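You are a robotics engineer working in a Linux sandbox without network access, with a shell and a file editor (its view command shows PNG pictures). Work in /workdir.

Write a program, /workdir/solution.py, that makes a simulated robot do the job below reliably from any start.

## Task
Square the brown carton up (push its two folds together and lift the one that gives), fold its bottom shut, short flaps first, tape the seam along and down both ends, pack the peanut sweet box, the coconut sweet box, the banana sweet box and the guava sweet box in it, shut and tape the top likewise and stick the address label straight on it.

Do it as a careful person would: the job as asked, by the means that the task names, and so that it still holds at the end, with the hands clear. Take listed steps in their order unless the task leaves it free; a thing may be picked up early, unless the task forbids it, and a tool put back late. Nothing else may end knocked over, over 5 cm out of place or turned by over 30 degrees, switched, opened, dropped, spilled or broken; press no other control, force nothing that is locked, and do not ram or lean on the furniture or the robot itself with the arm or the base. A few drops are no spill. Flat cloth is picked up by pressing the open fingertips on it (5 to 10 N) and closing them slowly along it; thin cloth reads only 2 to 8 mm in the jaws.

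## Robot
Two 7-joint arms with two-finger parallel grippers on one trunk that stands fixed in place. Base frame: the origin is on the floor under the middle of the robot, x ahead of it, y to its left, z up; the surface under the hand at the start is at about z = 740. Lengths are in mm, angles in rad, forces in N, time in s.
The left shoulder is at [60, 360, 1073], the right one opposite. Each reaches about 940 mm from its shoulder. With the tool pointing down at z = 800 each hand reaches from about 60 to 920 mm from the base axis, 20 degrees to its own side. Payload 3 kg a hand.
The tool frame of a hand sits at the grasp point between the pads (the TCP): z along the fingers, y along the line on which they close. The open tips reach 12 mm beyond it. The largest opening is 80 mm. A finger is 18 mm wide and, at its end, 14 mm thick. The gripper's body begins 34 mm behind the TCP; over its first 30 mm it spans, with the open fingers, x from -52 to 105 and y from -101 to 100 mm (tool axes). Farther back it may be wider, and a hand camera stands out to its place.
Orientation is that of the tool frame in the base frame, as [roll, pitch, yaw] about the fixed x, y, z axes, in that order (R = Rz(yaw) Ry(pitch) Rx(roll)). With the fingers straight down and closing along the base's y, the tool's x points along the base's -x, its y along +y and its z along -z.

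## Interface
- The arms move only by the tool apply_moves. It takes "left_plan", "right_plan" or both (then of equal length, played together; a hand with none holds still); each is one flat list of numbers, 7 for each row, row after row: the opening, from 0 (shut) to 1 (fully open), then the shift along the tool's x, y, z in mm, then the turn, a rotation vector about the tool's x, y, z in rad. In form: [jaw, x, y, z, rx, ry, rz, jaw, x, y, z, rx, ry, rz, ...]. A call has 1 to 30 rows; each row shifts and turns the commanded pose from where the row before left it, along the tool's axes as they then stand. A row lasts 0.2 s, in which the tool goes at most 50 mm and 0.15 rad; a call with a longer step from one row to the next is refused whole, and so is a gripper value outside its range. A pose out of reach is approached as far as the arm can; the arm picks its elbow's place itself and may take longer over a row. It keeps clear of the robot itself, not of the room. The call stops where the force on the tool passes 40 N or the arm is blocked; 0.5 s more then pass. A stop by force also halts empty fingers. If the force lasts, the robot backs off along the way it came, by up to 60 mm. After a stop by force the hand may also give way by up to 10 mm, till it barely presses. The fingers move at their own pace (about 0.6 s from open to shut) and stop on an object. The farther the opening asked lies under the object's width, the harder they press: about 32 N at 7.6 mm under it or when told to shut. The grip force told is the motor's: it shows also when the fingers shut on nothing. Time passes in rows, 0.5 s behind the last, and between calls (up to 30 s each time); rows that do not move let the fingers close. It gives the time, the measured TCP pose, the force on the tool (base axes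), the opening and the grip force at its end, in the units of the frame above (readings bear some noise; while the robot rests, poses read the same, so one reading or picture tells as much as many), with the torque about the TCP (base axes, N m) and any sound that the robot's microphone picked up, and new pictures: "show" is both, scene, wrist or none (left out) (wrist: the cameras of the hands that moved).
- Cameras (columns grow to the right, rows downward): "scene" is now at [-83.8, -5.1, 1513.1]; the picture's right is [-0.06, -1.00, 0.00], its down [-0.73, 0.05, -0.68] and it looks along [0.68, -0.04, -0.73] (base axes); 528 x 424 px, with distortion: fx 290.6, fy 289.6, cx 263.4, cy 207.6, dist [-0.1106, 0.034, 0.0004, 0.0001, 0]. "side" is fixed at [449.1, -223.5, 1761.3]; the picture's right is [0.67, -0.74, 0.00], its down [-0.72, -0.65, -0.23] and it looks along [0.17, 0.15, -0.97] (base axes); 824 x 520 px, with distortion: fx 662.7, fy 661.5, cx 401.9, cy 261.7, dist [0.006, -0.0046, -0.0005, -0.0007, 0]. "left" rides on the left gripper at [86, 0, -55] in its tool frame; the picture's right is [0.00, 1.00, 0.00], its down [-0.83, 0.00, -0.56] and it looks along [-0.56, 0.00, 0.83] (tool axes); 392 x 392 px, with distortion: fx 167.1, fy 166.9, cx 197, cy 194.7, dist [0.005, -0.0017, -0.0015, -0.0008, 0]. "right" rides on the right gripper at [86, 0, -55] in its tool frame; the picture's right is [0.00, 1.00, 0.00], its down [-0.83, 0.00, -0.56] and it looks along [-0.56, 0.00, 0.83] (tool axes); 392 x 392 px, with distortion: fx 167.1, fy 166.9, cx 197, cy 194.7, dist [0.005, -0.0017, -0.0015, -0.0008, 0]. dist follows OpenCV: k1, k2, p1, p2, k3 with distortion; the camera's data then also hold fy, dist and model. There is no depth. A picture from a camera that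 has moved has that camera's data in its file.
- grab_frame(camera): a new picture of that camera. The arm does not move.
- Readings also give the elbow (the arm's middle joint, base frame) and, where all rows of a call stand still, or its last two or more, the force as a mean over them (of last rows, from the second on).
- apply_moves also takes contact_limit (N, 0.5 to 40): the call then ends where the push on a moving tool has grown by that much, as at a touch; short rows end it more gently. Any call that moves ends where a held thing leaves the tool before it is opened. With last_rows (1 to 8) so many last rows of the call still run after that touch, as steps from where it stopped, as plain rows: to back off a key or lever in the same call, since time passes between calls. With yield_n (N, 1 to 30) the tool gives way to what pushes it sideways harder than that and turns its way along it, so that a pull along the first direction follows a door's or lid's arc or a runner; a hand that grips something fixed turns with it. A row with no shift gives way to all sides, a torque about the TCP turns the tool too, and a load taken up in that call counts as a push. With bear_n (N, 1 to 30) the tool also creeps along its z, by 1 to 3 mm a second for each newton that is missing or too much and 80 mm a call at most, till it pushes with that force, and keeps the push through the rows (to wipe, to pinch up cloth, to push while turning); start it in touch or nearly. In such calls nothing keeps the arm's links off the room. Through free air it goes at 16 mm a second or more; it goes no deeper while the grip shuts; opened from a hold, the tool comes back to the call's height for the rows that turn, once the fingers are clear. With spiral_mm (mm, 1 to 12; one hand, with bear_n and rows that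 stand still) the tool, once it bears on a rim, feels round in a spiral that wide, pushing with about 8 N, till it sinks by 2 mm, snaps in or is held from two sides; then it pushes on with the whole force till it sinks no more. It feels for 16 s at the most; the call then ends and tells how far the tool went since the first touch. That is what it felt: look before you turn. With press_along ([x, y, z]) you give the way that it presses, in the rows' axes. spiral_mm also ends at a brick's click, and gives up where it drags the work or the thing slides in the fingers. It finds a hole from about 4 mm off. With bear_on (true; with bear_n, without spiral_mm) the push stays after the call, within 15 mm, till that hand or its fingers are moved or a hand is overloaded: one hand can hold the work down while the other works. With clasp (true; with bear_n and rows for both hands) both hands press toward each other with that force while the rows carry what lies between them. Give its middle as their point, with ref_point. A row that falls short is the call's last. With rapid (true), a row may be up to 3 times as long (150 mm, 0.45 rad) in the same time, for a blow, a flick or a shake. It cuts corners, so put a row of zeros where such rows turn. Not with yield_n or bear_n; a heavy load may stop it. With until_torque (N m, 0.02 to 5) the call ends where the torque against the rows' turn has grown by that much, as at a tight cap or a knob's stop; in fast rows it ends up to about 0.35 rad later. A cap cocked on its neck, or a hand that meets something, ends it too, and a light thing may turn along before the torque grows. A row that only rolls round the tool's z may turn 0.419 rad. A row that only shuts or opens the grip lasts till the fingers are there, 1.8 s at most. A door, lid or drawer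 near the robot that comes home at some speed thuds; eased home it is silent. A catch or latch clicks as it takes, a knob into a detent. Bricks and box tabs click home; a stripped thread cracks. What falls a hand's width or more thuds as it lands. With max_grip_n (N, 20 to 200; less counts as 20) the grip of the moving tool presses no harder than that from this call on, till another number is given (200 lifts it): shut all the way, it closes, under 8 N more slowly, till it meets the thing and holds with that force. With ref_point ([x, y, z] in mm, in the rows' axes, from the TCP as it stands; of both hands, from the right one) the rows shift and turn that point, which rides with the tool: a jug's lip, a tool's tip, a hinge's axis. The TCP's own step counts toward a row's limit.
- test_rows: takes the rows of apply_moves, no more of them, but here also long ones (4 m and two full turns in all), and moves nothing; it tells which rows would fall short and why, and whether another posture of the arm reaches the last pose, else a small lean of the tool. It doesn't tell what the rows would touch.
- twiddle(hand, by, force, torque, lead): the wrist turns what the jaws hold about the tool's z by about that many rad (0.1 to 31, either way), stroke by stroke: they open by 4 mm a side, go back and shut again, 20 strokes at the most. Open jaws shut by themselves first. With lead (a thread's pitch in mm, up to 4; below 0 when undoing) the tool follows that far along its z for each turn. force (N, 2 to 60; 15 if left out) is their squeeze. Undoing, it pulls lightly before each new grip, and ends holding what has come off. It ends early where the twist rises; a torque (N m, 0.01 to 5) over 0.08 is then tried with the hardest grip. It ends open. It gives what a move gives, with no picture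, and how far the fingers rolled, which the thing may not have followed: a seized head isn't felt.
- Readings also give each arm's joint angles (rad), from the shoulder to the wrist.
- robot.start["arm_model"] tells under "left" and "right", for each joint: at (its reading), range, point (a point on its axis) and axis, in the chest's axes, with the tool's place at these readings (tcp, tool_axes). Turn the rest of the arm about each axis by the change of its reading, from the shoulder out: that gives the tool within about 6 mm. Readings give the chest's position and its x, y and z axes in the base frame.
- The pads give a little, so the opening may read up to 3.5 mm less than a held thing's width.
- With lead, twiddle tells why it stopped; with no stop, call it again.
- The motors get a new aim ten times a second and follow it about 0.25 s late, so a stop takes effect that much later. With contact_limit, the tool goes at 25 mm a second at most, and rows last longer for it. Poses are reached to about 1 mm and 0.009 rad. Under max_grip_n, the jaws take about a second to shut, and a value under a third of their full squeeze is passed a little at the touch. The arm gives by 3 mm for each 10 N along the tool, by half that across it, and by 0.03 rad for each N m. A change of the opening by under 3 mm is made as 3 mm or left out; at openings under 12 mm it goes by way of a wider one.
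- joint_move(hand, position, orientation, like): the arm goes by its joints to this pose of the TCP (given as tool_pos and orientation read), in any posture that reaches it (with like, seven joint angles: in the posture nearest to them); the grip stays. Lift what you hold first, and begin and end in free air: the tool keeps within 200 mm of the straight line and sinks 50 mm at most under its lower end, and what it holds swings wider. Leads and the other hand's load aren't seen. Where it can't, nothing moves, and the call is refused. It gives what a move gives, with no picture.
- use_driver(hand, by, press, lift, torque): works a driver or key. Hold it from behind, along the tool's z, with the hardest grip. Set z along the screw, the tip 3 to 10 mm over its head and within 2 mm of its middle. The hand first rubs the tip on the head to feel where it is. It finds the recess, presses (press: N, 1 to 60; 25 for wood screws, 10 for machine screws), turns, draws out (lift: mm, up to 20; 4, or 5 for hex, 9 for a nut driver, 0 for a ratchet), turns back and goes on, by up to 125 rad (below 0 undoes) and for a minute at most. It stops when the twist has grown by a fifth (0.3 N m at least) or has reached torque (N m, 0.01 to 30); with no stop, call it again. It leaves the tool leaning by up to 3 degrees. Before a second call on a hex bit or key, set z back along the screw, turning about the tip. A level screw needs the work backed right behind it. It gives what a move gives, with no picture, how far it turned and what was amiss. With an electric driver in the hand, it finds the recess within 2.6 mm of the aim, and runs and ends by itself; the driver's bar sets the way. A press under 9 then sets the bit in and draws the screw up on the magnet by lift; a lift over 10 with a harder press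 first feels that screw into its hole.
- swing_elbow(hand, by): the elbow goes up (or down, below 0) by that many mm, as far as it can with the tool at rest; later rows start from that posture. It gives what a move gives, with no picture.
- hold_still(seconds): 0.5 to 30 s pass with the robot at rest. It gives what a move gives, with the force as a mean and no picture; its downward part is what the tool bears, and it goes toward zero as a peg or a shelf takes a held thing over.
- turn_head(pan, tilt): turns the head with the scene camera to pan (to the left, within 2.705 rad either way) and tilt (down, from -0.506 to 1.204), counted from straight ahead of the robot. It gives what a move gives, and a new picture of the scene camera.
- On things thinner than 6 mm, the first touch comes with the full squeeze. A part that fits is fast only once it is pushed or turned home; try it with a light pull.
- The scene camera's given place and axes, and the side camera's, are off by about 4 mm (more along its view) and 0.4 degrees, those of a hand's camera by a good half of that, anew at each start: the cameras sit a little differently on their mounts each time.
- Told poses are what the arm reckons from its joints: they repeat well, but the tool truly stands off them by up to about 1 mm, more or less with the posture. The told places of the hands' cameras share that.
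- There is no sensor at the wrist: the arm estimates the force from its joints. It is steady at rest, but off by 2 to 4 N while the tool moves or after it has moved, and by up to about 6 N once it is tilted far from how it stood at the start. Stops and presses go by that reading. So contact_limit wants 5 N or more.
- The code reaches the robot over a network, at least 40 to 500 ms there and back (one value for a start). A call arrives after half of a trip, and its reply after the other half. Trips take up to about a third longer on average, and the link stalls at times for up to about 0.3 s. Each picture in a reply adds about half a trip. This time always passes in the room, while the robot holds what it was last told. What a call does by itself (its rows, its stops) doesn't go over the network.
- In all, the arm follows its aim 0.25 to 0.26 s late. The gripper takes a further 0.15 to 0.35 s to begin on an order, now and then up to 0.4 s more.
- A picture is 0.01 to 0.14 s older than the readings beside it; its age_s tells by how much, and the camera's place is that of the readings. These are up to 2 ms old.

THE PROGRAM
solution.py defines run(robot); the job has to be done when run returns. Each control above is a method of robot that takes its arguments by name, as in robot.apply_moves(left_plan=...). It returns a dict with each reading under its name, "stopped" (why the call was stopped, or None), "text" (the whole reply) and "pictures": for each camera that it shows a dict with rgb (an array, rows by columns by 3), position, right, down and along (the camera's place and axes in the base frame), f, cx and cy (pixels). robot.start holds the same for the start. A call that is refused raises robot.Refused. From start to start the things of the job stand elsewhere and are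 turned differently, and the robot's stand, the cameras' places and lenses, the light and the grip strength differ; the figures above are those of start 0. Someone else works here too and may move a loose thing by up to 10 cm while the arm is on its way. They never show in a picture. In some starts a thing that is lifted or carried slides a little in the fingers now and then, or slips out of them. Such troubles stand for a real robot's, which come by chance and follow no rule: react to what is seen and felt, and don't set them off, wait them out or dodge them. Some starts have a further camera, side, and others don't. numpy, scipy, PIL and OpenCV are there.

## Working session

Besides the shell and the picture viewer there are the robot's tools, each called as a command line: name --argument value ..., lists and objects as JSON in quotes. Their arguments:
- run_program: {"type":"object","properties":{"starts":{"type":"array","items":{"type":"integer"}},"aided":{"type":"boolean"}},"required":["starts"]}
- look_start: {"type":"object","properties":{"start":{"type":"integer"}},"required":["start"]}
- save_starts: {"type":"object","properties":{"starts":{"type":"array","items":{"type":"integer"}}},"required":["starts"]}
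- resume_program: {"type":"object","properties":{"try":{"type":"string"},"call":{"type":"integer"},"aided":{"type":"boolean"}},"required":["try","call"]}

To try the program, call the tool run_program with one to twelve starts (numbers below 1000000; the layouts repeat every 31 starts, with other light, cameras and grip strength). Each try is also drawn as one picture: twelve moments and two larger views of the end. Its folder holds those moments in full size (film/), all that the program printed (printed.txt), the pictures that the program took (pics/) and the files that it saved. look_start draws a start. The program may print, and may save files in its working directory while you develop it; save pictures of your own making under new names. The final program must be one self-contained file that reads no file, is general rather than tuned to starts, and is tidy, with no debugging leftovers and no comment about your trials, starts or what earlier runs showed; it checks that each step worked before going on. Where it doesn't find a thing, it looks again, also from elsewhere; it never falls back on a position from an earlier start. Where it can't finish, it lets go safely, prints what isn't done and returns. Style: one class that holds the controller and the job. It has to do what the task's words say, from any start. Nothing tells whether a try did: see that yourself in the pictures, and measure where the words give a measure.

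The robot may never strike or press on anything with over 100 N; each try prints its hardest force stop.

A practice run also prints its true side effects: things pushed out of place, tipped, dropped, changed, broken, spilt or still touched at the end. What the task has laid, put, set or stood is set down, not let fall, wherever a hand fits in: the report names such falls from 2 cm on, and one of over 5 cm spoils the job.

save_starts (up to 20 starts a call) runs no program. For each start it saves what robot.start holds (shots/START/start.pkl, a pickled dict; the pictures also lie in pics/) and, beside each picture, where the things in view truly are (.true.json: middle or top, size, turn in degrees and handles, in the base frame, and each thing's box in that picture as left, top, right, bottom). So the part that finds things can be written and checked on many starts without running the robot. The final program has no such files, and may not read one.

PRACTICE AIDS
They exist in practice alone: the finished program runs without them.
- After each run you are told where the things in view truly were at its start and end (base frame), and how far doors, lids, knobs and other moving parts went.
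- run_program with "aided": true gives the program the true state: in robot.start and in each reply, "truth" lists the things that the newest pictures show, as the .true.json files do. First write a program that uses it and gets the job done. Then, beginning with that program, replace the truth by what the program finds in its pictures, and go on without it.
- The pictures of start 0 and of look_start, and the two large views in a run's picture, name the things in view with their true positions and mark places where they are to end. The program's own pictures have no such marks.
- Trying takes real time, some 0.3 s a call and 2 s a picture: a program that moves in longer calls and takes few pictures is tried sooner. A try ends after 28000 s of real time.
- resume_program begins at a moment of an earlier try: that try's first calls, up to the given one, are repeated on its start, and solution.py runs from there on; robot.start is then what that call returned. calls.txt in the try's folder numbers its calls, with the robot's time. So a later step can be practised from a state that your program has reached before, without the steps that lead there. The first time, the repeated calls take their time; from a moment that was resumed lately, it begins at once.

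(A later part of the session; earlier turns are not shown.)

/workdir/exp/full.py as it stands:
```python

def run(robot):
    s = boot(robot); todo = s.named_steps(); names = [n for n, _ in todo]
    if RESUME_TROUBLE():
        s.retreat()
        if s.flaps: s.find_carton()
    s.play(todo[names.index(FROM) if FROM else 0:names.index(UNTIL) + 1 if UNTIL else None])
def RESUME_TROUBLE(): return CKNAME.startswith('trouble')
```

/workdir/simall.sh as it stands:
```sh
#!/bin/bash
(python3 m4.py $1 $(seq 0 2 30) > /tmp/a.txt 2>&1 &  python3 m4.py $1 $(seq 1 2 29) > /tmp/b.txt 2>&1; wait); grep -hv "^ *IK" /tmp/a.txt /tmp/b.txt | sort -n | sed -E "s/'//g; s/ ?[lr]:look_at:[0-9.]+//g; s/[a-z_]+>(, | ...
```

```bash
cd /workdir && cat sim.py | cut -c1-220 && cat m4.py | cut -c1-220
```

```text
"""kinematic dry runs of src/*.py with truth for perception: exec(open('sim.py').read())"""
import glob, pickle, sys, time, builtins, re
SRC = ''.join(open(f).read() for f in sorted(glob.glob('/workdir/src/*.py')))
SRC = re.sub(r"raise Trouble\(f?'the (folds are not|carton does not open|flap is not|flaps are not|handle of|carton is not between|label is not between|\{name\} sweet box is not between|tape does not).*", 'pass', SRC)
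exec(SRC)
np.set_printoptions(suppress=True, precision=1, linewidth=200)
from mock import Mock
import kin
LAY = pickle.load(open('/workdir/layouts.pkl', 'rb'))
say = builtins.print
def print(*a): pass
class Sim(CartonPacker):
    def __init__(s, lay=None, verbose=False):
        super().__init__(Mock(verbose=verbose)); s.true = {}; s.lay = lay
        if lay:
            s.true = {n: level(*lay[n], TABLE + SWEETS[n][2] / 2) for n in SWEETS}
            s.true.update(flat=level(*lay['flat']), gun=level(*lay['gun'], GUN_HEIGHT), label=level(*lay['label'], TABLE + 75))
    def calibrate(s, *a): pass
    confirm = follow_gun = calibrate
    def press(s, hand, force, reach, spare=()): s.nudge(hand, -8 * UP, spare=spare); return s.target[hand][2, 3]
    def lies_inside(s, name, end, base): s.look_at('left', vec(*(s.centre + end * 45 * s.along)[:2], base), 300); return True
    def find_stuck_label(s): s.look_at('left', s.centre + LID * UP, 260); return level(*s.centre[:2] + (-3, 38), 0, s.centre[2] + LID)
    def view(s, cam): return SimpleNamespace(matrix=np.zeros((3, 4)), seen=np.zeros((9, 9), np.uint8))
    def find_surroundings(s, view):
        s.edge, s.left_edge = s.lay['edge'], max(s.lay['left'], max(s.lay[n][1] for n in SWEETS) + 50)
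        s.back = s.lay['poster'] - 96 - 5
        s.things['poster'] = (pose((s.back - 20, -220, TABLE), spin(Y, 24)) @ pose((40, 0, 150)), (80, 800, 310))
    def recognise(s, name, views, *a): s.note_place(name, s.true[name]); return True
    def fit_carton(s, hands, *guesses):
        s.carton_views(hands); k = int(len(guesses) > 1 and np.allclose(s.along, X)); return k, guesses[k][1], np.array(guesses[k][2])
    def drag(s, way, *a): super().drag(way, *a); s.true['flat'] = way[-1]
    def note_place(s, name, frame):
        super().note_place(name, frame); s.true[name] = frame
    def tried(s, step):
        n = len(s.robot.bad)
        try: step()
        except Trouble as e:
            import traceback; return f'FAIL: {e} ' + '<'.join(f'{f.name}:{f.lineno}' for f in traceback.extract_tb(e.__traceback__)[-2:-1])
        bad = s.robot.bad[n:]
        return ' '.join(sorted({f'{h[0]}:{f}:{w:.2f}' for h, f, w in bad if w == max(b[2] for b in bad if b[:2] == (h, f)) and w > .02}))
import os; os.chdir('/workdir'); import sys; sys.path.insert(0,'.')
exec(open('sim.py').read())
for n in map(int,sys.argv[2:]) if len(sys.argv)>2 else range(31):
    s=Sim(LAY[n]); out=[]; t=time.time(); moved=[]
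    sa=s.set_aside; s.set_aside=lambda a:(moved.append(a[:2]),sa(a))
    fs=s.free_sweet; s.free_sweet=lambda a:(moved.append('~'+a[:2]),fs(a))
    sg=s.slide_gun; s.slide_gun=lambda a:(moved.append('gun'),sg(a))
    for words, st in s.steps()[:int(sys.argv[1])]:
        r=s.tried(st); name=getattr(st,'__name__','pack')
        if name=='stand_up' and not r.startswith('FAIL'):
            s.robot=type(s.robot)(verbose=False); s.take(s.robot.start); s.target={h:s.measured(h) for h in HANDS}; s.carton_views(HANDS); continue
        if name=='survey': info=f"{s.flat_spot[:2,3]} {vec(*s.spot)} room {s.room(s.reserved):.0f}"
        if r: out.append(name[:10]+'> '+r)
        if r.startswith('FAIL'): break
    say(n,info,moved,out,'%.0fs'%(time.time()-t))
```

```bash
cd /workdir && sed -i 's/def calibrate(s, \*a): pass/def calibrate(s, *a, **k): pass/; s/confirm = follow_gun = calibrate/confirm = gun_has_slid = calibrate/' sim.py && ./simall.sh 20 | tail -34; ./mk exp/full.py 093_start69 tape
```

```text
0 [ 566. -280.] [ 571. -195.] room 48 [ba, gu, ~gu] [] 10s
1 [ 635. -240.] [ 615. -135.] room 22 [co, pe, ba] [] 9s
2 [ 604. -240.] [ 609. -150.] room 22 [pe, ba] [] 8s
3 [ 612. -300.] [ 587. -180.] room 57 [pe, ba] [] 9s
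4 [ 587. -160.] [ 567. -195.] room 23 [ba, gu] [] 8s
5 [ 531. -360.] [ 531. -240.] room 12 [pe] [] 7s
6 [ 643. -220.] [ 643. -120.] room 28 [pe, co, ba, gu] [lay_label> l:grip:0.07 l:nudge:0.07 l:take_label:0.13] 9s
7 [ 581. -280.] [ 565. -195.] room 23 [pe] [] 6s
8 [ 610. -300.] [ 615. -135.] room 55 [co, pe, gu, ~gu, ba, ~ba] [] 9s
9 [ 639. -200.] [ 639. -105.] room 20 [pe, ba, gun, gun] [] 8s
10 [ 583. -120.] [ 565. -195.] room 26 [pe] [] 7s
11 [ 612. -180.] [ 567. -195.] room 26 [gu] [] 6s
12 [ 612. -240.] [ 567. -195.] room 23 [ba] [lay_label> l:grip:0.02 l:nudge:0.08 l:take_label:0.15] 7s
13 [ 602. -300.] [ 557. -210.] room 34 [pe, gu, ~gu, gun, gun] [] 11s
14 [ 635. -280.] [ 615. -150.] room 39 [pe, co, ba] [] 9s
15 [ 581. -340.] [ 531. -225.] room 56 [pe, ba, ~ba] [] 10s
16 [ 587. -320.] [ 567. -195.] room 26 [pe, ba] [lay_label> l:grip:0.08 l:take_label:0.08] 8s
17 [ 658. -260.] [ 613. -150.] room 39 [ba, pe] [] 8s
18 [ 606. -300.] [ 596. -165.] room 50 [ba, co, pe, ~pe] [] 11s
19 [ 635. -280.] [ 600. -165.] room 23 [pe, ba, ~ba] [] 12s
20 [ 612. -300.] [ 567. -195.] room 24 [ba, pe, ~pe] [] 9s
21 [ 566. -280.] [ 535. -225.] room 20 [pe, ba] [] 9s
22 [ 581. -200.] [ 565. -195.] room 18 [pe, gu, ~gu] [] 11s
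23 [ 656. -260.] [ 611. -150.] room 31 [pe] [] 7s
24 [ 440. -120.] [ 505. -180.] room 21 [pe, ba] [square_up> l:nudge:0.16 l:set_down:0.23, tape> r:roll:0.02] 10s
25 [ 585. -240.] [ 565. -195.] room 36 [pe] [square_up> l:take_sweet:0.12] 8s
26 [ 440. -260.] [ 505. -255.] room 16 [pe, ba] [] 9s
27 [ 662. -260.] [ 602. -150.] room 51 [pe, ba, gu] [] 9s
28 [ 633. -120.] [ 613. -150.] room 22 [pe] [lay_label> l:nudge:0.02 l:take_label:0.09] 7s
29 [ 635. -200.] [ 635. -120.] room 56 [ba, pe] [] 8s
30 [ 508. -280.] [ 550. -210.] room 21 [pe, ~pe, ba, ~ba] [lay_label> l:grip:0.22 l:lay_label:0.36 l:nudge:0.28 l:take_label:0.32, press_labe> l:park:1.62] 13s
try 093_start69 call 214 ['214 323.8 s grab_frame\n']
```

```bash
cd /workdir && UNTIL=tape ./mk exp/full.py 093_start69 tape
```

```text
try 093_start69 call 214 ['214 323.8 s grab_frame\n']
```

resume_program --try "093_start69" --call 214 --aided true

```text
start 69: the program ran to its end; ended at 714 s after 356 calls; force stops 0; side effects: none; picture: runs/096_start69/film.png
truly, at the start (base frame, mm): brown carton middle [575.0, -213.0, 742.0], turned -78.0 degrees; peanut sweet box middle [474.0, 63.0, 759.0], turned 102.0 degrees; brown carton inside top [532.0, -223.0, 818.0], turned -78.0 degrees; coconut sweet box middle [479.0, 277.0, 757.0], turned 117.0 degrees; banana sweet box middle [601.0, 61.0, 755.0], turned 102.0 degrees; guava sweet box middle [695.0, 53.0, 758.0], turned 74.0 degrees; address label middle [671.0, 215.0, 815.0], turned -90.0 degrees; brown carton back bottom flap middle [519.0, -378.0, 751.0], turned to 0.0 degrees (shut 90.0, open 0.0); brown carton front bottom flap middle [488.0, -232.0, 742.0], turned to 0.0 degrees (shut 90.0, open 0.0); brown carton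 left bottom flap middle [486.0, -201.0, 748.0], turned to 0.0 degrees (shut 90.0, open 0.0); brown carton back wall middle [606.0, -360.0, 751.0], turned to 178.0 degrees (shut 90.0, open 0.0); brown carton left wall middle [569.0, -184.0, 748.0], turned to 2.0 degrees (shut 90.0, open 0.0); brown carton back top flap middle [693.0, -342.0, 751.0], turned to 0.0 degrees (shut 90.0, open 0.0); brown carton left top flap middle [652.0, -166.0, 748.0], turned to 0.0 degrees (shut 90.0, open 0.0); brown carton front top flap middle [662.0, -195.0, 742.0], turned to 0.0 degrees (shut 90.0, open 0.0); label feeder middle [704.0, 215.0, 777.0], turned -90.0 degrees
truly, at the end (base frame, mm): brown carton middle [567.0, -119.0, 866.0], turned 179.0 degrees; peanut sweet box middle [479.0, 75.0, 759.0], turned 180.0 degrees; brown carton inside top [566.0, -195.0, 911.0], turned 179.0 degrees; coconut sweet box middle [479.0, 277.0, 757.0], turned 117.0 degrees; banana sweet box middle [601.0, 61.0, 755.0], turned 102.0 degrees; guava sweet box middle [695.0, 53.0, 758.0], turned 74.0 degrees; address label middle [671.0, 215.0, 815.0], turned -90.0 degrees; brown carton back bottom flap middle [565.0, -242.0, 941.0], turned to 51.5 degrees (shut 90.0, open 0.0); brown carton back wall middle [565.0, -272.0, 866.0], turned to 90.2 degrees (shut 90.0, open 0.0); brown carton right bottom flap middle [497.0, -195.0, 915.0], turned to 87.2 degrees (shut 90.0, open 0.0); brown carton right wall middle [459.0, -194.0, 866.0], turned to 89.8 degrees (shut 90.0, open 0.0); brown carton front bottom flap middle [567.0, -148.0, 941.0], turned to 51.3 degrees (shut 90.0, open 0.0); brown carton left bottom flap middle [635.0, -196.0, 915.0], turned to 87.2 degrees (shut 90.0, open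 0.0); brown carton back top flap middle [565.0, -272.0, 778.0], turned to 1.1 degrees (shut 90.0, open 0.0); brown carton right top flap middle [459.0, -194.0, 782.0], turned to 0.0 degrees (shut 90.0, open 0.0); brown carton left wall middle [673.0, -197.0, 866.0], turned to 89.8 degrees (shut 90.0, open 0.0)
truly, parts that move: brown carton back bottom flap turns from 90 (shut) to 0 (open) degrees: 0 at the start, -76.3 to 90 on the way, 51.5 at the end; brown carton front bottom flap turns from 90 (shut) to 0 (open) degrees: 0 at the start, -77.1 to 89.7 on the way, 51.3 at the end; brown carton left bottom flap turns from 90 (shut) to 0 (open) degrees: 0 at the start, 0 to 105.4 on the way, 87.2 at the end; brown carton back wall turns from 90 (shut) to 0 (open) degrees: 178 at the start, 45 to 178 on the way, 90.2 at the end; brown carton left wall turns from 90 (shut) to 0 (open) degrees: 2 at the start, 2 to 135 on the way, 89.8 at the end; brown carton back top flap turns from 90 (shut) to 0 (open) degrees: 0 at the start, 0 to 2.3 on the way, 1.1 at the end; brown carton left top flap turns from 90 (shut) to 0 (open) degrees: 0 at the start, 0 to 0 on the way, 0 at the end; brown carton front top flap turns from 90 (shut) to 0 (open) degrees: 0 at the start, 0 to 2.4 on the way, 0.8 at the end
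[tape #266 search:703 not found: gun] [tape #338 search:703 not found: gun] [tape #410 search:703 not found: gun] [tape #482 search:703 not found: gun] [tape #554 search:703 not found: gun] FAILED tape
```

```bash
cd /workdir && sed -i "s/^    return s$/    if d and 'back' not in d: s.back = min(d['things']['poster'][0][0, 3] - 72.5, s.edge + 520)\n    return s/" dev.py && tail -5 dev.py && UNTIL=tape ./mk exp/full.py 093_start69 tape
```

```text
    global AIDED
    n, d = pickle.loads(base64.b64decode(CK)) if CK else (0, {})
    s = Dev(Count(robot, n)); s.__dict__.update(d); s.ck = {}; NOW.s = s; AIDED = 'truth' in robot.start
    if d and 'back' not in d: s.back = min(d['things']['poster'][0][0, 3] - 72.5, s.edge + 520)
    return s
try 093_start69 call 214 ['214 323.8 s grab_frame\n']
```

resume_program --try "093_start69" --call 214 --aided true

```text
start 69: the program ran to its end; ended at 455 s after 93 calls; force stops 0; side effects: none; picture: runs/097_start69/film.png
truly, at the start (base frame, mm): brown carton middle [575.0, -213.0, 742.0], turned -78.0 degrees; peanut sweet box middle [474.0, 63.0, 759.0], turned 102.0 degrees; brown carton inside top [532.0, -223.0, 818.0], turned -78.0 degrees; coconut sweet box middle [479.0, 277.0, 757.0], turned 117.0 degrees; banana sweet box middle [601.0, 61.0, 755.0], turned 102.0 degrees; guava sweet box middle [695.0, 53.0, 758.0], turned 74.0 degrees; address label middle [671.0, 215.0, 815.0], turned -90.0 degrees; brown carton back bottom flap middle [519.0, -378.0, 751.0], turned to 0.0 degrees (shut 90.0, open 0.0); brown carton front bottom flap middle [488.0, -232.0, 742.0], turned to 0.0 degrees (shut 90.0, open 0.0); brown carton left bottom flap middle [486.0, -201.0, 748.0],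 turned to 0.0 degrees (shut 90.0, open 0.0); brown carton back wall middle [606.0, -360.0, 751.0], turned to 178.0 degrees (shut 90.0, open 0.0); brown carton left wall middle [569.0, -184.0, 748.0], turned to 2.0 degrees (shut 90.0, open 0.0); brown carton back top flap middle [693.0, -342.0, 751.0], turned to 0.0 degrees (shut 90.0, open 0.0); brown carton left top flap middle [652.0, -166.0, 748.0], turned to 0.0 degrees (shut 90.0, open 0.0); brown carton front top flap middle [662.0, -195.0, 742.0], turned to 0.0 degrees (shut 90.0, open 0.0); label feeder middle [704.0, 215.0, 777.0], turned -90.0 degrees
truly, at the end (base frame, mm): brown carton middle [567.0, -119.0, 866.0], turned 180.0 degrees; peanut sweet box middle [479.0, 75.0, 759.0], turned 180.0 degrees; brown carton inside top [566.0, -196.0, 911.0], turned 180.0 degrees; coconut sweet box middle [479.0, 277.0, 757.0], turned 117.0 degrees; banana sweet box middle [601.0, 61.0, 755.0], turned 102.0 degrees; guava sweet box middle [695.0, 53.0, 758.0], turned 74.0 degrees; address label middle [671.0, 215.0, 815.0], turned -90.0 degrees; brown carton back bottom flap middle [566.0, -234.0, 917.0], turned to 90.3 degrees (shut 90.0, open 0.0); brown carton front bottom flap middle [567.0, -157.0, 917.0], turned to 90.3 degrees (shut 90.0, open 0.0); brown carton right bottom flap middle [498.0, -196.0, 913.0], turned to 90.0 degrees (shut 90.0, open 0.0); brown carton back wall middle [566.0, -273.0, 866.0], turned to 90.2 degrees (shut 90.0, open 0.0); brown carton left bottom flap middle [635.0, -196.0, 913.0], turned to 90.0 degrees (shut 90.0, open 0.0); brown carton right wall middle [459.0, -195.0, 866.0], turned to 89.8 degrees (shut 90.0, open 0.0); brown carton back top flap middle [566.0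, -272.0, 778.0], turned to 1.3 degrees (shut 90.0, open 0.0); brown carton front top flap middle [567.0, -120.0, 778.0], turned to 1.0 degrees (shut 90.0, open 0.0); brown carton right top flap middle [459.0, -195.0, 782.0], turned to 0.0 degrees (shut 90.0, open 0.0)
truly, parts that move: brown carton back bottom flap turns from 90 (shut) to 0 (open) degrees: 0 at the start, 0 to 90.3 on the way, 90.3 at the end; brown carton front bottom flap turns from 90 (shut) to 0 (open) degrees: 0 at the start, 0 to 90.3 on the way, 90.3 at the end; brown carton left bottom flap turns from 90 (shut) to 0 (open) degrees: 0 at the start, 0 to 90 on the way, 90 at the end; brown carton back wall turns from 90 (shut) to 0 (open) degrees: 178 at the start, 90.2 to 178 on the way, 90.2 at the end; brown carton left wall turns from 90 (shut) to 0 (open) degrees: 2 at the start, 2 to 89.8 on the way, 89.8 at the end; brown carton back top flap turns from 90 (shut) to 0 (open) degrees: 0 at the start, 0 to 1.5 on the way, 1.3 at the end; brown carton left top flap turns from 90 (shut) to 0 (open) degrees: 0 at the start, 0 to 0 on the way, 0 at the end; brown carton front top flap turns from 90 (shut) to 0 (open) degrees: 0 at the start, 0 to 1.1 on the way, 1 at the end
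DONE
```

```bash
cd /workdir && d=$(ls -d runs/* | tail -1); cat $d/out.txt | cut -c1-170; grep run_tape $d/moves.txt | cut -c1-150; UNTIL=tape ./mk exp/full.py 093_start88 tape
```

```text
STEP tape call 214 t 324
  #217 see gun True 0.91 [ 722.  -565.7] 13.6 err [-0.  -1.7] 0.6
  #231 confirm:724<grip_gun:1099 gun [-1.1  2.   0.4] 0.84
  #234 confirm:724<grip_gun:1101 gun [0.3 2.3 0.3] 0.94
  #251 gun_has_slid:1178<take_gun:1163 handle [-1.1  1.7 -0.9] 0.98
  #252 gun up in_gun [-41.9 -17.5   7. ] centre [-0.1 -0.1  0.1] handle [-94.1 -17.9  -0.3] droop -0.2 43.2
  tape True rrrrrrrrrrrrrrs
  #284 gun after in_gun [-41.9 -17.5   7. ] centre [-0.5 -0.7  0.1] handle [-93.7 -17.   -0.9] droop -0.6 43.4
  #285 gun_has_slid:1178<tape:1252 handle [-3.3  1.9  0.2] 0.98
  #289 gun_has_slid:1178<put_gun_down:1185 handle [-0.9  0.8 -0.2] 0.97
  MOVED red tape gun [ 681. -504.  825.]@440.1 -> [ 723. -566.  769.]@443.1 yaw 14.0 tilt 0
  #307 fit_carton:760<fit_carton:1643 card [ 568.  -197.6   -0.8  134.   135.6  112.6  118.5] 0.91
      err [ 1.7 -1.8  0.8] -0.6 th=90 kB=90 kt=1 fB=90 ft=1 lB=90 rB=90
DONE
254 t=375 run_tape:1223<run_tape:1663 r[ 707 -205 1059] F[-1.4  2.3 -1.8] g22.1 
256 t=377 run_tape:1225<run_tape:1663 r[ 687 -205 1062] F[ 3.2  1.2 -2.4] g22.1 rip
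258 t=380 run_tape:1225<run_tape:1663 r[ 686 -205 1109] F[0.5 1.8 0.7] g22.1 rip
260 t=382 run_tape:1226<run_tape:1663 r[ 681 -204 1118] F[-0.7  1.5 -2.7] g22.1 
262 t=386 run_tape:1227<run_tape:1663 r[ 619 -203 1116] F[-0.4  3.1  9.4] g22.1 rip rip
264 t=391 run_tape:1230<run_tape:1663 l[ 571 -140  942] F[-0.2  1.8  0.6] g80.1 
266 t=393 run_tape:1231<run_tape:1663 l[ 571 -140  933] F[-3.   3.6 17.3] g80.1 
270 t=405 run_tape:1232<run_tape:1663 r[ 353 -199 1077] F[-2.9  1.3  6.6] g22.1 rip rip rip rip rip rip rip rip
275 t=414 run_tape:1241<run_tape:1663 r[ 292 -199 1012] F[-2.7  2.1 -0.6] g22.1 
277 t=416 run_tape:1243<run_tape:1663 r[ 298 -198 1005] F[-10.6   2.3  -0.2] g22.1 rip
279 t=417 run_tape:1243<run_tape:1663 r[ 298 -198  981] F[-7.6  1.6 -1.1] g22.1 rip
281 t=419 run_tape:1244<run_tape:1663 r[ 285 -198  981] F[-0.9  2.7 -2. ] g22.1 
283 t=422 run_tape:1245<run_tape:1663 l[ 572    9 1033] F[ 1.5  1.7 -0.7] g80.1 r[ 426 -201 1168] F[-1.3  1.7 -1.6] g22.1 snap
try 093_start88 call 409 ['409 519.2 s grab_frame\n']
```

```bash
cd /workdir; grep -h "snap" runs/09[0-3]*/moves.txt | cut -c1-170 | head -40
```

```text
483 t=579 run_tape:1204<run_tape:1620 l[ 547   -1 1032] F[-1.8 -2.4 -0.9] g79.9 r[ 405 -214 1169] F[-5.4 -1.5 -3.1] g22.1 snap
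803 t=1022 run_tape:1204<run_tape:1620 l[557   0 960] F[-0.1 -1.8 -1.5] g79.9 r[ 417 -213 1092] F[-4.9 -1.4 -2.8] g22.1 snap
354 t=524 run_tape:1197<run_tape:1620 r[ 363 -187 1078] F[-2.3 -0.5 -2.6] g21.8 rip snap
471 t=695 run_tape:1204<run_tape:1620 l[ 580   26 1034] F[-0.8  0.3 -1.1] g79.7 r[ 441 -186 1166] F[-0.5 -0.8 -4.5] g22.1 snap
307 t=460 run_tape:1204<run_tape:1620 l[ 584   22 1033] F[-0.6 -2.   0. ] g79.8 r[ 440 -188 1167] F[ 1.  -0.7 -6.5] g22.2 snap
630 t=956 run_tape:1204<run_tape:1620 l[584  25 960] F[ 0.4 -0.8 -1.5] g79.5 r[ 442 -186 1093] F[ 0.8 -1.2 -6.8] g22.2 snap
290 t=434 put_gun_down:1155<tape:1214 r[ 633 -475  968] F[-1.6  1.3 -2. ] g22.1 snap
388 t=564 run_tape:1204<run_tape:1620 l[ 569   13 1033] F[-0.4  0.   0.9] g79.8 r[ 439 -206 1168] F[-2.   0.4 -2. ] g22.1 snap
700 t=1038 run_tape:1202<run_tape:1620 r[ 297 -198  903] F[-9.7  2.9  0. ] g22.1 rip snap rip
704 t=1044 run_tape:1204<run_tape:1620 l[567  14 959] F[1.3 1.7 0.2] g79.8 r[ 424 -198 1095] F[-1.   2.5 -0.9] g22.1 snap
373 t=490 run_tape:1204<run_tape:1620 l[ 643  102 1033] F[-0.2 -1.7  0.2] g80.0 r[ 500 -109 1167] F[ 0.5 -0.6 -8.4] g22.1 snap
687 t=927 run_tape:1204<run_tape:1620 l[641 107 959] F[ 1.9 -1.  -0.6] g79.8 r[ 500 -106 1091] F[ 1.4 -1.2 -6.3] g22.1 snap
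469 t=604 run_tape:1201<run_tape:1620 r[ 219 -261 1022] F[8.3 8.2 8.8] g37.8 snap
574 t=738 run_tape:1201<run_tape:1620 r[ 223 -264 1024] F[14.2  3.3  4.3] g37.4 snap
```

resume_program --try "093_start88" --call 409 --aided true

```text
start 88: the program ran to its end; ended at 728 s after 197 calls; force stops 6, the hardest at 133 N; side effects: none; picture: runs/098_start88/film.png
truly, at the start (base frame, mm): brown carton middle [409.0, -249.0, 742.0], turned -101.0 degrees; peanut sweet box middle [334.0, 4.0, 759.0], turned 135.0 degrees; brown carton inside top [365.0, -241.0, 818.0], turned -101.0 degrees; coconut sweet box middle [362.0, 251.0, 757.0], turned 3.0 degrees; banana sweet box middle [500.0, -29.0, 755.0], turned -153.0 degrees; guava sweet box middle [402.0, 109.0, 758.0], turned 1.0 degrees; address label middle [634.0, -29.0, 815.0], turned -72.0 degrees; brown carton back top flap middle [469.0, -413.0, 751.0], turned to 0.0 degrees (shut 90.0, open 0.0); label feeder middle [665.0, -18.0, 777.0], turned -72.0 degrees; brown carton front top flap middle [496.0, -265.0, 742.0], turned to 0.0 degrees (shut 90.0, open 0.0); brown carton left top flap middle [498.0, -235.0, 748.0], turned to 0.0 degrees (shut 90.0, open 0.0); brown carton back wall middle [381.0, -396.0, 751.0], turned to 178.0 degrees (shut 90.0, open 0.0); brown carton left wall middle [415.0, -219.0, 748.0], turned to 2.0 degrees (shut 90.0, open 0.0); red tape gun middle [542.0, -594.0, 769.0], turned -1.0 degrees; brown carton back bottom flap middle [294.0, -380.0, 751.0], turned to 0.0 degrees (shut 90.0, open 0.0); brown carton front bottom flap middle [322.0, -233.0, 742.0], turned to 0.0 degrees (shut 90.0, open 0.0)
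truly, at the end (base frame, mm): brown carton middle [487.0, -159.0, 866.0], turned 178.0 degrees; peanut sweet box middle [516.0, 152.0, 759.0], turned 135.0 degrees; brown carton inside top [485.0, -236.0, 911.0], turned 178.0 degrees; coconut sweet box middle [362.0, 251.0, 757.0], turned 3.0 degrees; banana sweet box middle [641.0, 125.0, 755.0], turned 90.0 degrees; guava sweet box middle [402.0, 109.0, 758.0], turned 1.0 degrees; address label middle [634.0, -29.0, 815.0], turned -72.0 degrees; brown carton back bottom flap middle [480.0, -283.0, 940.0], turned to 52.4 degrees (shut 90.0, open 0.0); brown carton back wall middle [479.0, -313.0, 866.0], turned to 91.2 degrees (shut 90.0, open 0.0); brown carton right bottom flap middle [415.0, -235.0, 915.0], turned to 88.0 degrees (shut 90.0, open 0.0); brown carton left bottom flap middle [552.0, -238.0, 915.0], turned to 88.0 degrees (shut 90.0, open 0.0); brown carton front bottom flap middle [486.0, -190.0, 940.0], turned to 52.3 degrees (shut 90.0, open 0.0); brown carton right wall middle [377.0, -233.0, 866.0], turned to 88.8 degrees (shut 90.0, open 0.0); brown carton back top flap middle [479.0, -312.0, 778.0], turned to 1.1 degrees (shut 90.0, open 0.0); brown carton left wall middle [590.0, -240.0, 866.0], turned to 88.8 degrees (shut 90.0, open 0.0); red tape gun middle [614.0, -360.0, 769.0], turned -139.0 degrees
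truly, parts that move: brown carton back top flap turns from 90 (shut) to 0 (open) degrees: 0 at the start, -0.1 to 2.5 on the way, 1.1 at the end; brown carton front top flap turns from 90 (shut) to 0 (open) degrees: 0 at the start, -0.2 to 3.7 on the way, 1.5 at the end; brown carton left top flap turns from 90 (shut) to 0 (open) degrees: 0 at the start, 0 to 1.3 on the way, 1.2 at the end; brown carton back wall turns from 90 (shut) to 0 (open) degrees: 178 at the start, 45 to 178 on the way, 91.2 at the end; brown carton left wall turns from 90 (shut) to 0 (open) degrees: 2 at the start, 2 to 135 on the way, 88.8 at the end; brown carton back bottom flap turns from 90 (shut) to 0 (open) degrees: 0 at the start, -77.6 to 90.3 on the way, 52.4 at the end; brown carton front bottom flap turns from 90 (shut) to 0 (open) degrees: 0 at the start, -75.4 to 90.3 on the way, 52.3 at the end; brown carton left bottom flap turns from 90 (shut) to 0 (open) degrees: 0 at the start, 0 to 103.4 on the way, 88 at the end
[tape #435 take_gun:1160 stopped in row 7 (right hand): the held thing left the tool] [tape #505 grip_gun:1098 stopped in row 11 (right hand): the force on the tool passed its limit at 1] [tape #533 grip_gun:1098 stopped in row 11 (right hand): the force on the tool passed its limit at 9] [tape #561 grip_gun:1098 stopped in row 12 (right hand): the force on the tool passed its limit at 1] [tape #589 grip_gun:1098 stopped in row 11 (right hand): the force on the tool passed its limit at 9] FAILED tape
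```

```bash
cd /workdir && d=$(ls -d runs/* | tail -1); cat $d/out.txt | cut -c1-170; grep run_tape $d/moves.txt | cut -c1-150; FROM=tape UNTIL=tape ./mk exp/full.py 093_start65 trouble3
```

```text
STEP tape call 409 t 519
  #412 see gun True 0.92 [ 541.7 -594.8] -1.4 err [-0.3 -0.8] -0.4
  #426 confirm:724<grip_gun:1099 gun [-1.3  1.5  0.2] 0.94
  #429 confirm:724<grip_gun:1101 gun [-1.6  1.4 -0. ] 0.95
  MOVED red tape gun [ 619. -477.  903.]@555.2 -> [ 614. -360.  769.]@557.5 yaw -139.0 tilt 0
TROUBLE 435 take_gun:1160<take_gun:1660 stopped in row 7 (right hand): the held thing left the tool
    left [ 433.8 -256.9  934.9] [0.911, 0.634, 0.178, 1.541, -0.332, 0.908, 1.244]
    right [ 620.4 -486.3  944.3] [-0.661, 0.986, 0.112, 1.4, 1.131, 2.173, 0.646]
  #456 fit_carton:760<fit_carton:1643 card [ 488.8 -258.8    0.3   54.4   56.5   96.7   91.3] 0.90
      err [ 1.8 -4.8  0.8] 0.2 th=90 kB=52 kt=2 fB=52 ft=1 lB=87 rB=87
  #459 see gun False -0.06 [ 541.7 -594.8] -1.4 err [ -72.3 -234.8] -42.4
  #463 see gun False -0.62 [ 541.7 -594.8] -1.4 err [ -72.3 -234.8] -42.4
  #465 see gun False -0.62 [ 541.7 -594.8] -1.4 err [ -72.3 -234.8] -42.4
  #467 see gun False -0.66 [ 541.7 -594.8] -1.4 err [ -72.3 -234.8] -42.4
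  #472 see gun False 0.82 [ 541.7 -594.8] -1.4 err [ -72.3 -234.8] -42.4
  #477 see gun False 0.81 [ 541.7 -594.8] -1.4 err [ -72.3 -234.8] -42.4
  #482 see gun False -0.65 [ 541.7 -594.8] -1.4 err [ -72.3 -234.8] -42.4
  #487 see gun False 0.21 [ 541.7 -594.8] -1.4 err [ -72.3 -234.8] -42.4
  #492 see gun False 0.39 [ 541.7 -594.8] -1.4 err [ -72.3 -234.8] -42.4
  #497 see gun True 0.74 [ 610.7 -359.3] -139.0 err [-3.3  0.7] 0.0
  #500 see gun True 0.91 [ 611.7 -359.1] -140.0 err [-2.3  0.9] -1.0
TROUBLE 505 grip_gun:1098<slide_gun:1120 stopped in row 11 (right hand): the force on the tool passed its limit at 133 N 
    left [ 429.3  340.1 1060.4] [-0.031, -0.543, 0.082, 2.63, 0.047, 1.052, 0.014]
    right [ 632.4 -319.6  883.7] [-0.103, 0.354, 0.171, 2.122, -0.061, 0.686, -0.599]
  #525 fit_carton:760<fit_carton:1643 card [ 482.6 -234.1    0.9   54.3   73.2  114.5  114.6] 0.92
      err [ 1.9 -5.6  0.8] -0.4 th=89 kB=52 kt=0 fB=52 ft=2 lB=88 rB=88
  #528 see gun True 0.92 [ 611.9 -358.8] -140.2 err [-2.1  1.2] -1.2
TROUBLE 533 grip_gun:1098<slide_gun:1120 stopped in row 11 (right hand): the force on the tool passed its limit at 91 N 
    left [ 416.8  -64.5 1140.9] [0.665, -0.253, 0.182, 2.351, 0.506, 0.532, -0.744]
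    right [ 633. -319.  885.] [0.038, 0.344, 0.033, 2.133, -0.023, 0.663, -0.604]
  #553 fit_carton:760<fit_carton:1643 card [ 483.  -236.    -0.6   55.2   57.    98.2   88. ] 0.90
      err [ 1.  -3.5  0.8] -0.3 th=89 kB=52 kt=1 fB=52 ft=2 lB=88 rB=88
  #556 see gun True 0.92 [ 611.6 -359.4] -139.8 err [-2.4  0.6] -0.8
TROUBLE 561 grip_gun:1098<slide_gun:1120 stopped in row 12 (right hand): the force on the tool passed its limit at 110 N 
    left [ 410.8  -39.7 1141.1] [0.695, -0.319, 0.127, 2.414, 0.511, 0.546, -0.77]
    right [ 632.1 -320.3  883.7] [0.159, 0.347, -0.091, 2.131, 0.07, 0.672, -0.684]
  #581 fit_carton:760<fit_carton:1643 card [ 483.4 -243.4   -2.2   55.5   56.8  104.6   90.8] 0.90
      err [ 0.6 -2.7  0.8] 0.4 th=89 kB=52 kt=1 fB=52 ft=2 lB=88 rB=88
  #584 see gun True 0.92 [ 611.5 -359. ] -140.0 err [-2.5  1. ] -1.0
TROUBLE 589 grip_gun:1098<slide_gun:1120 stopped in row 11 (right hand): the force on the tool passed its limit at 96 N 
    left [ 410.7  -41.6 1141. ] [0.703, -0.316, 0.122, 2.412, 0.508, 0.539, -0.766]
    right [ 632.1 -319.7  884. ] [0.283, 0.354, -0.215, 2.128, 0.126, 0.677, -0.71]
[tape #435 take_gun:1160 stopped in row 7 (right hand): the held thing left the tool] [tape #505 grip_gun:1098 stopped in row 11 (right hand): the force on the tool passe
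try 093_start65 call 479 ['479 705.9 s apply_moves\n']
```

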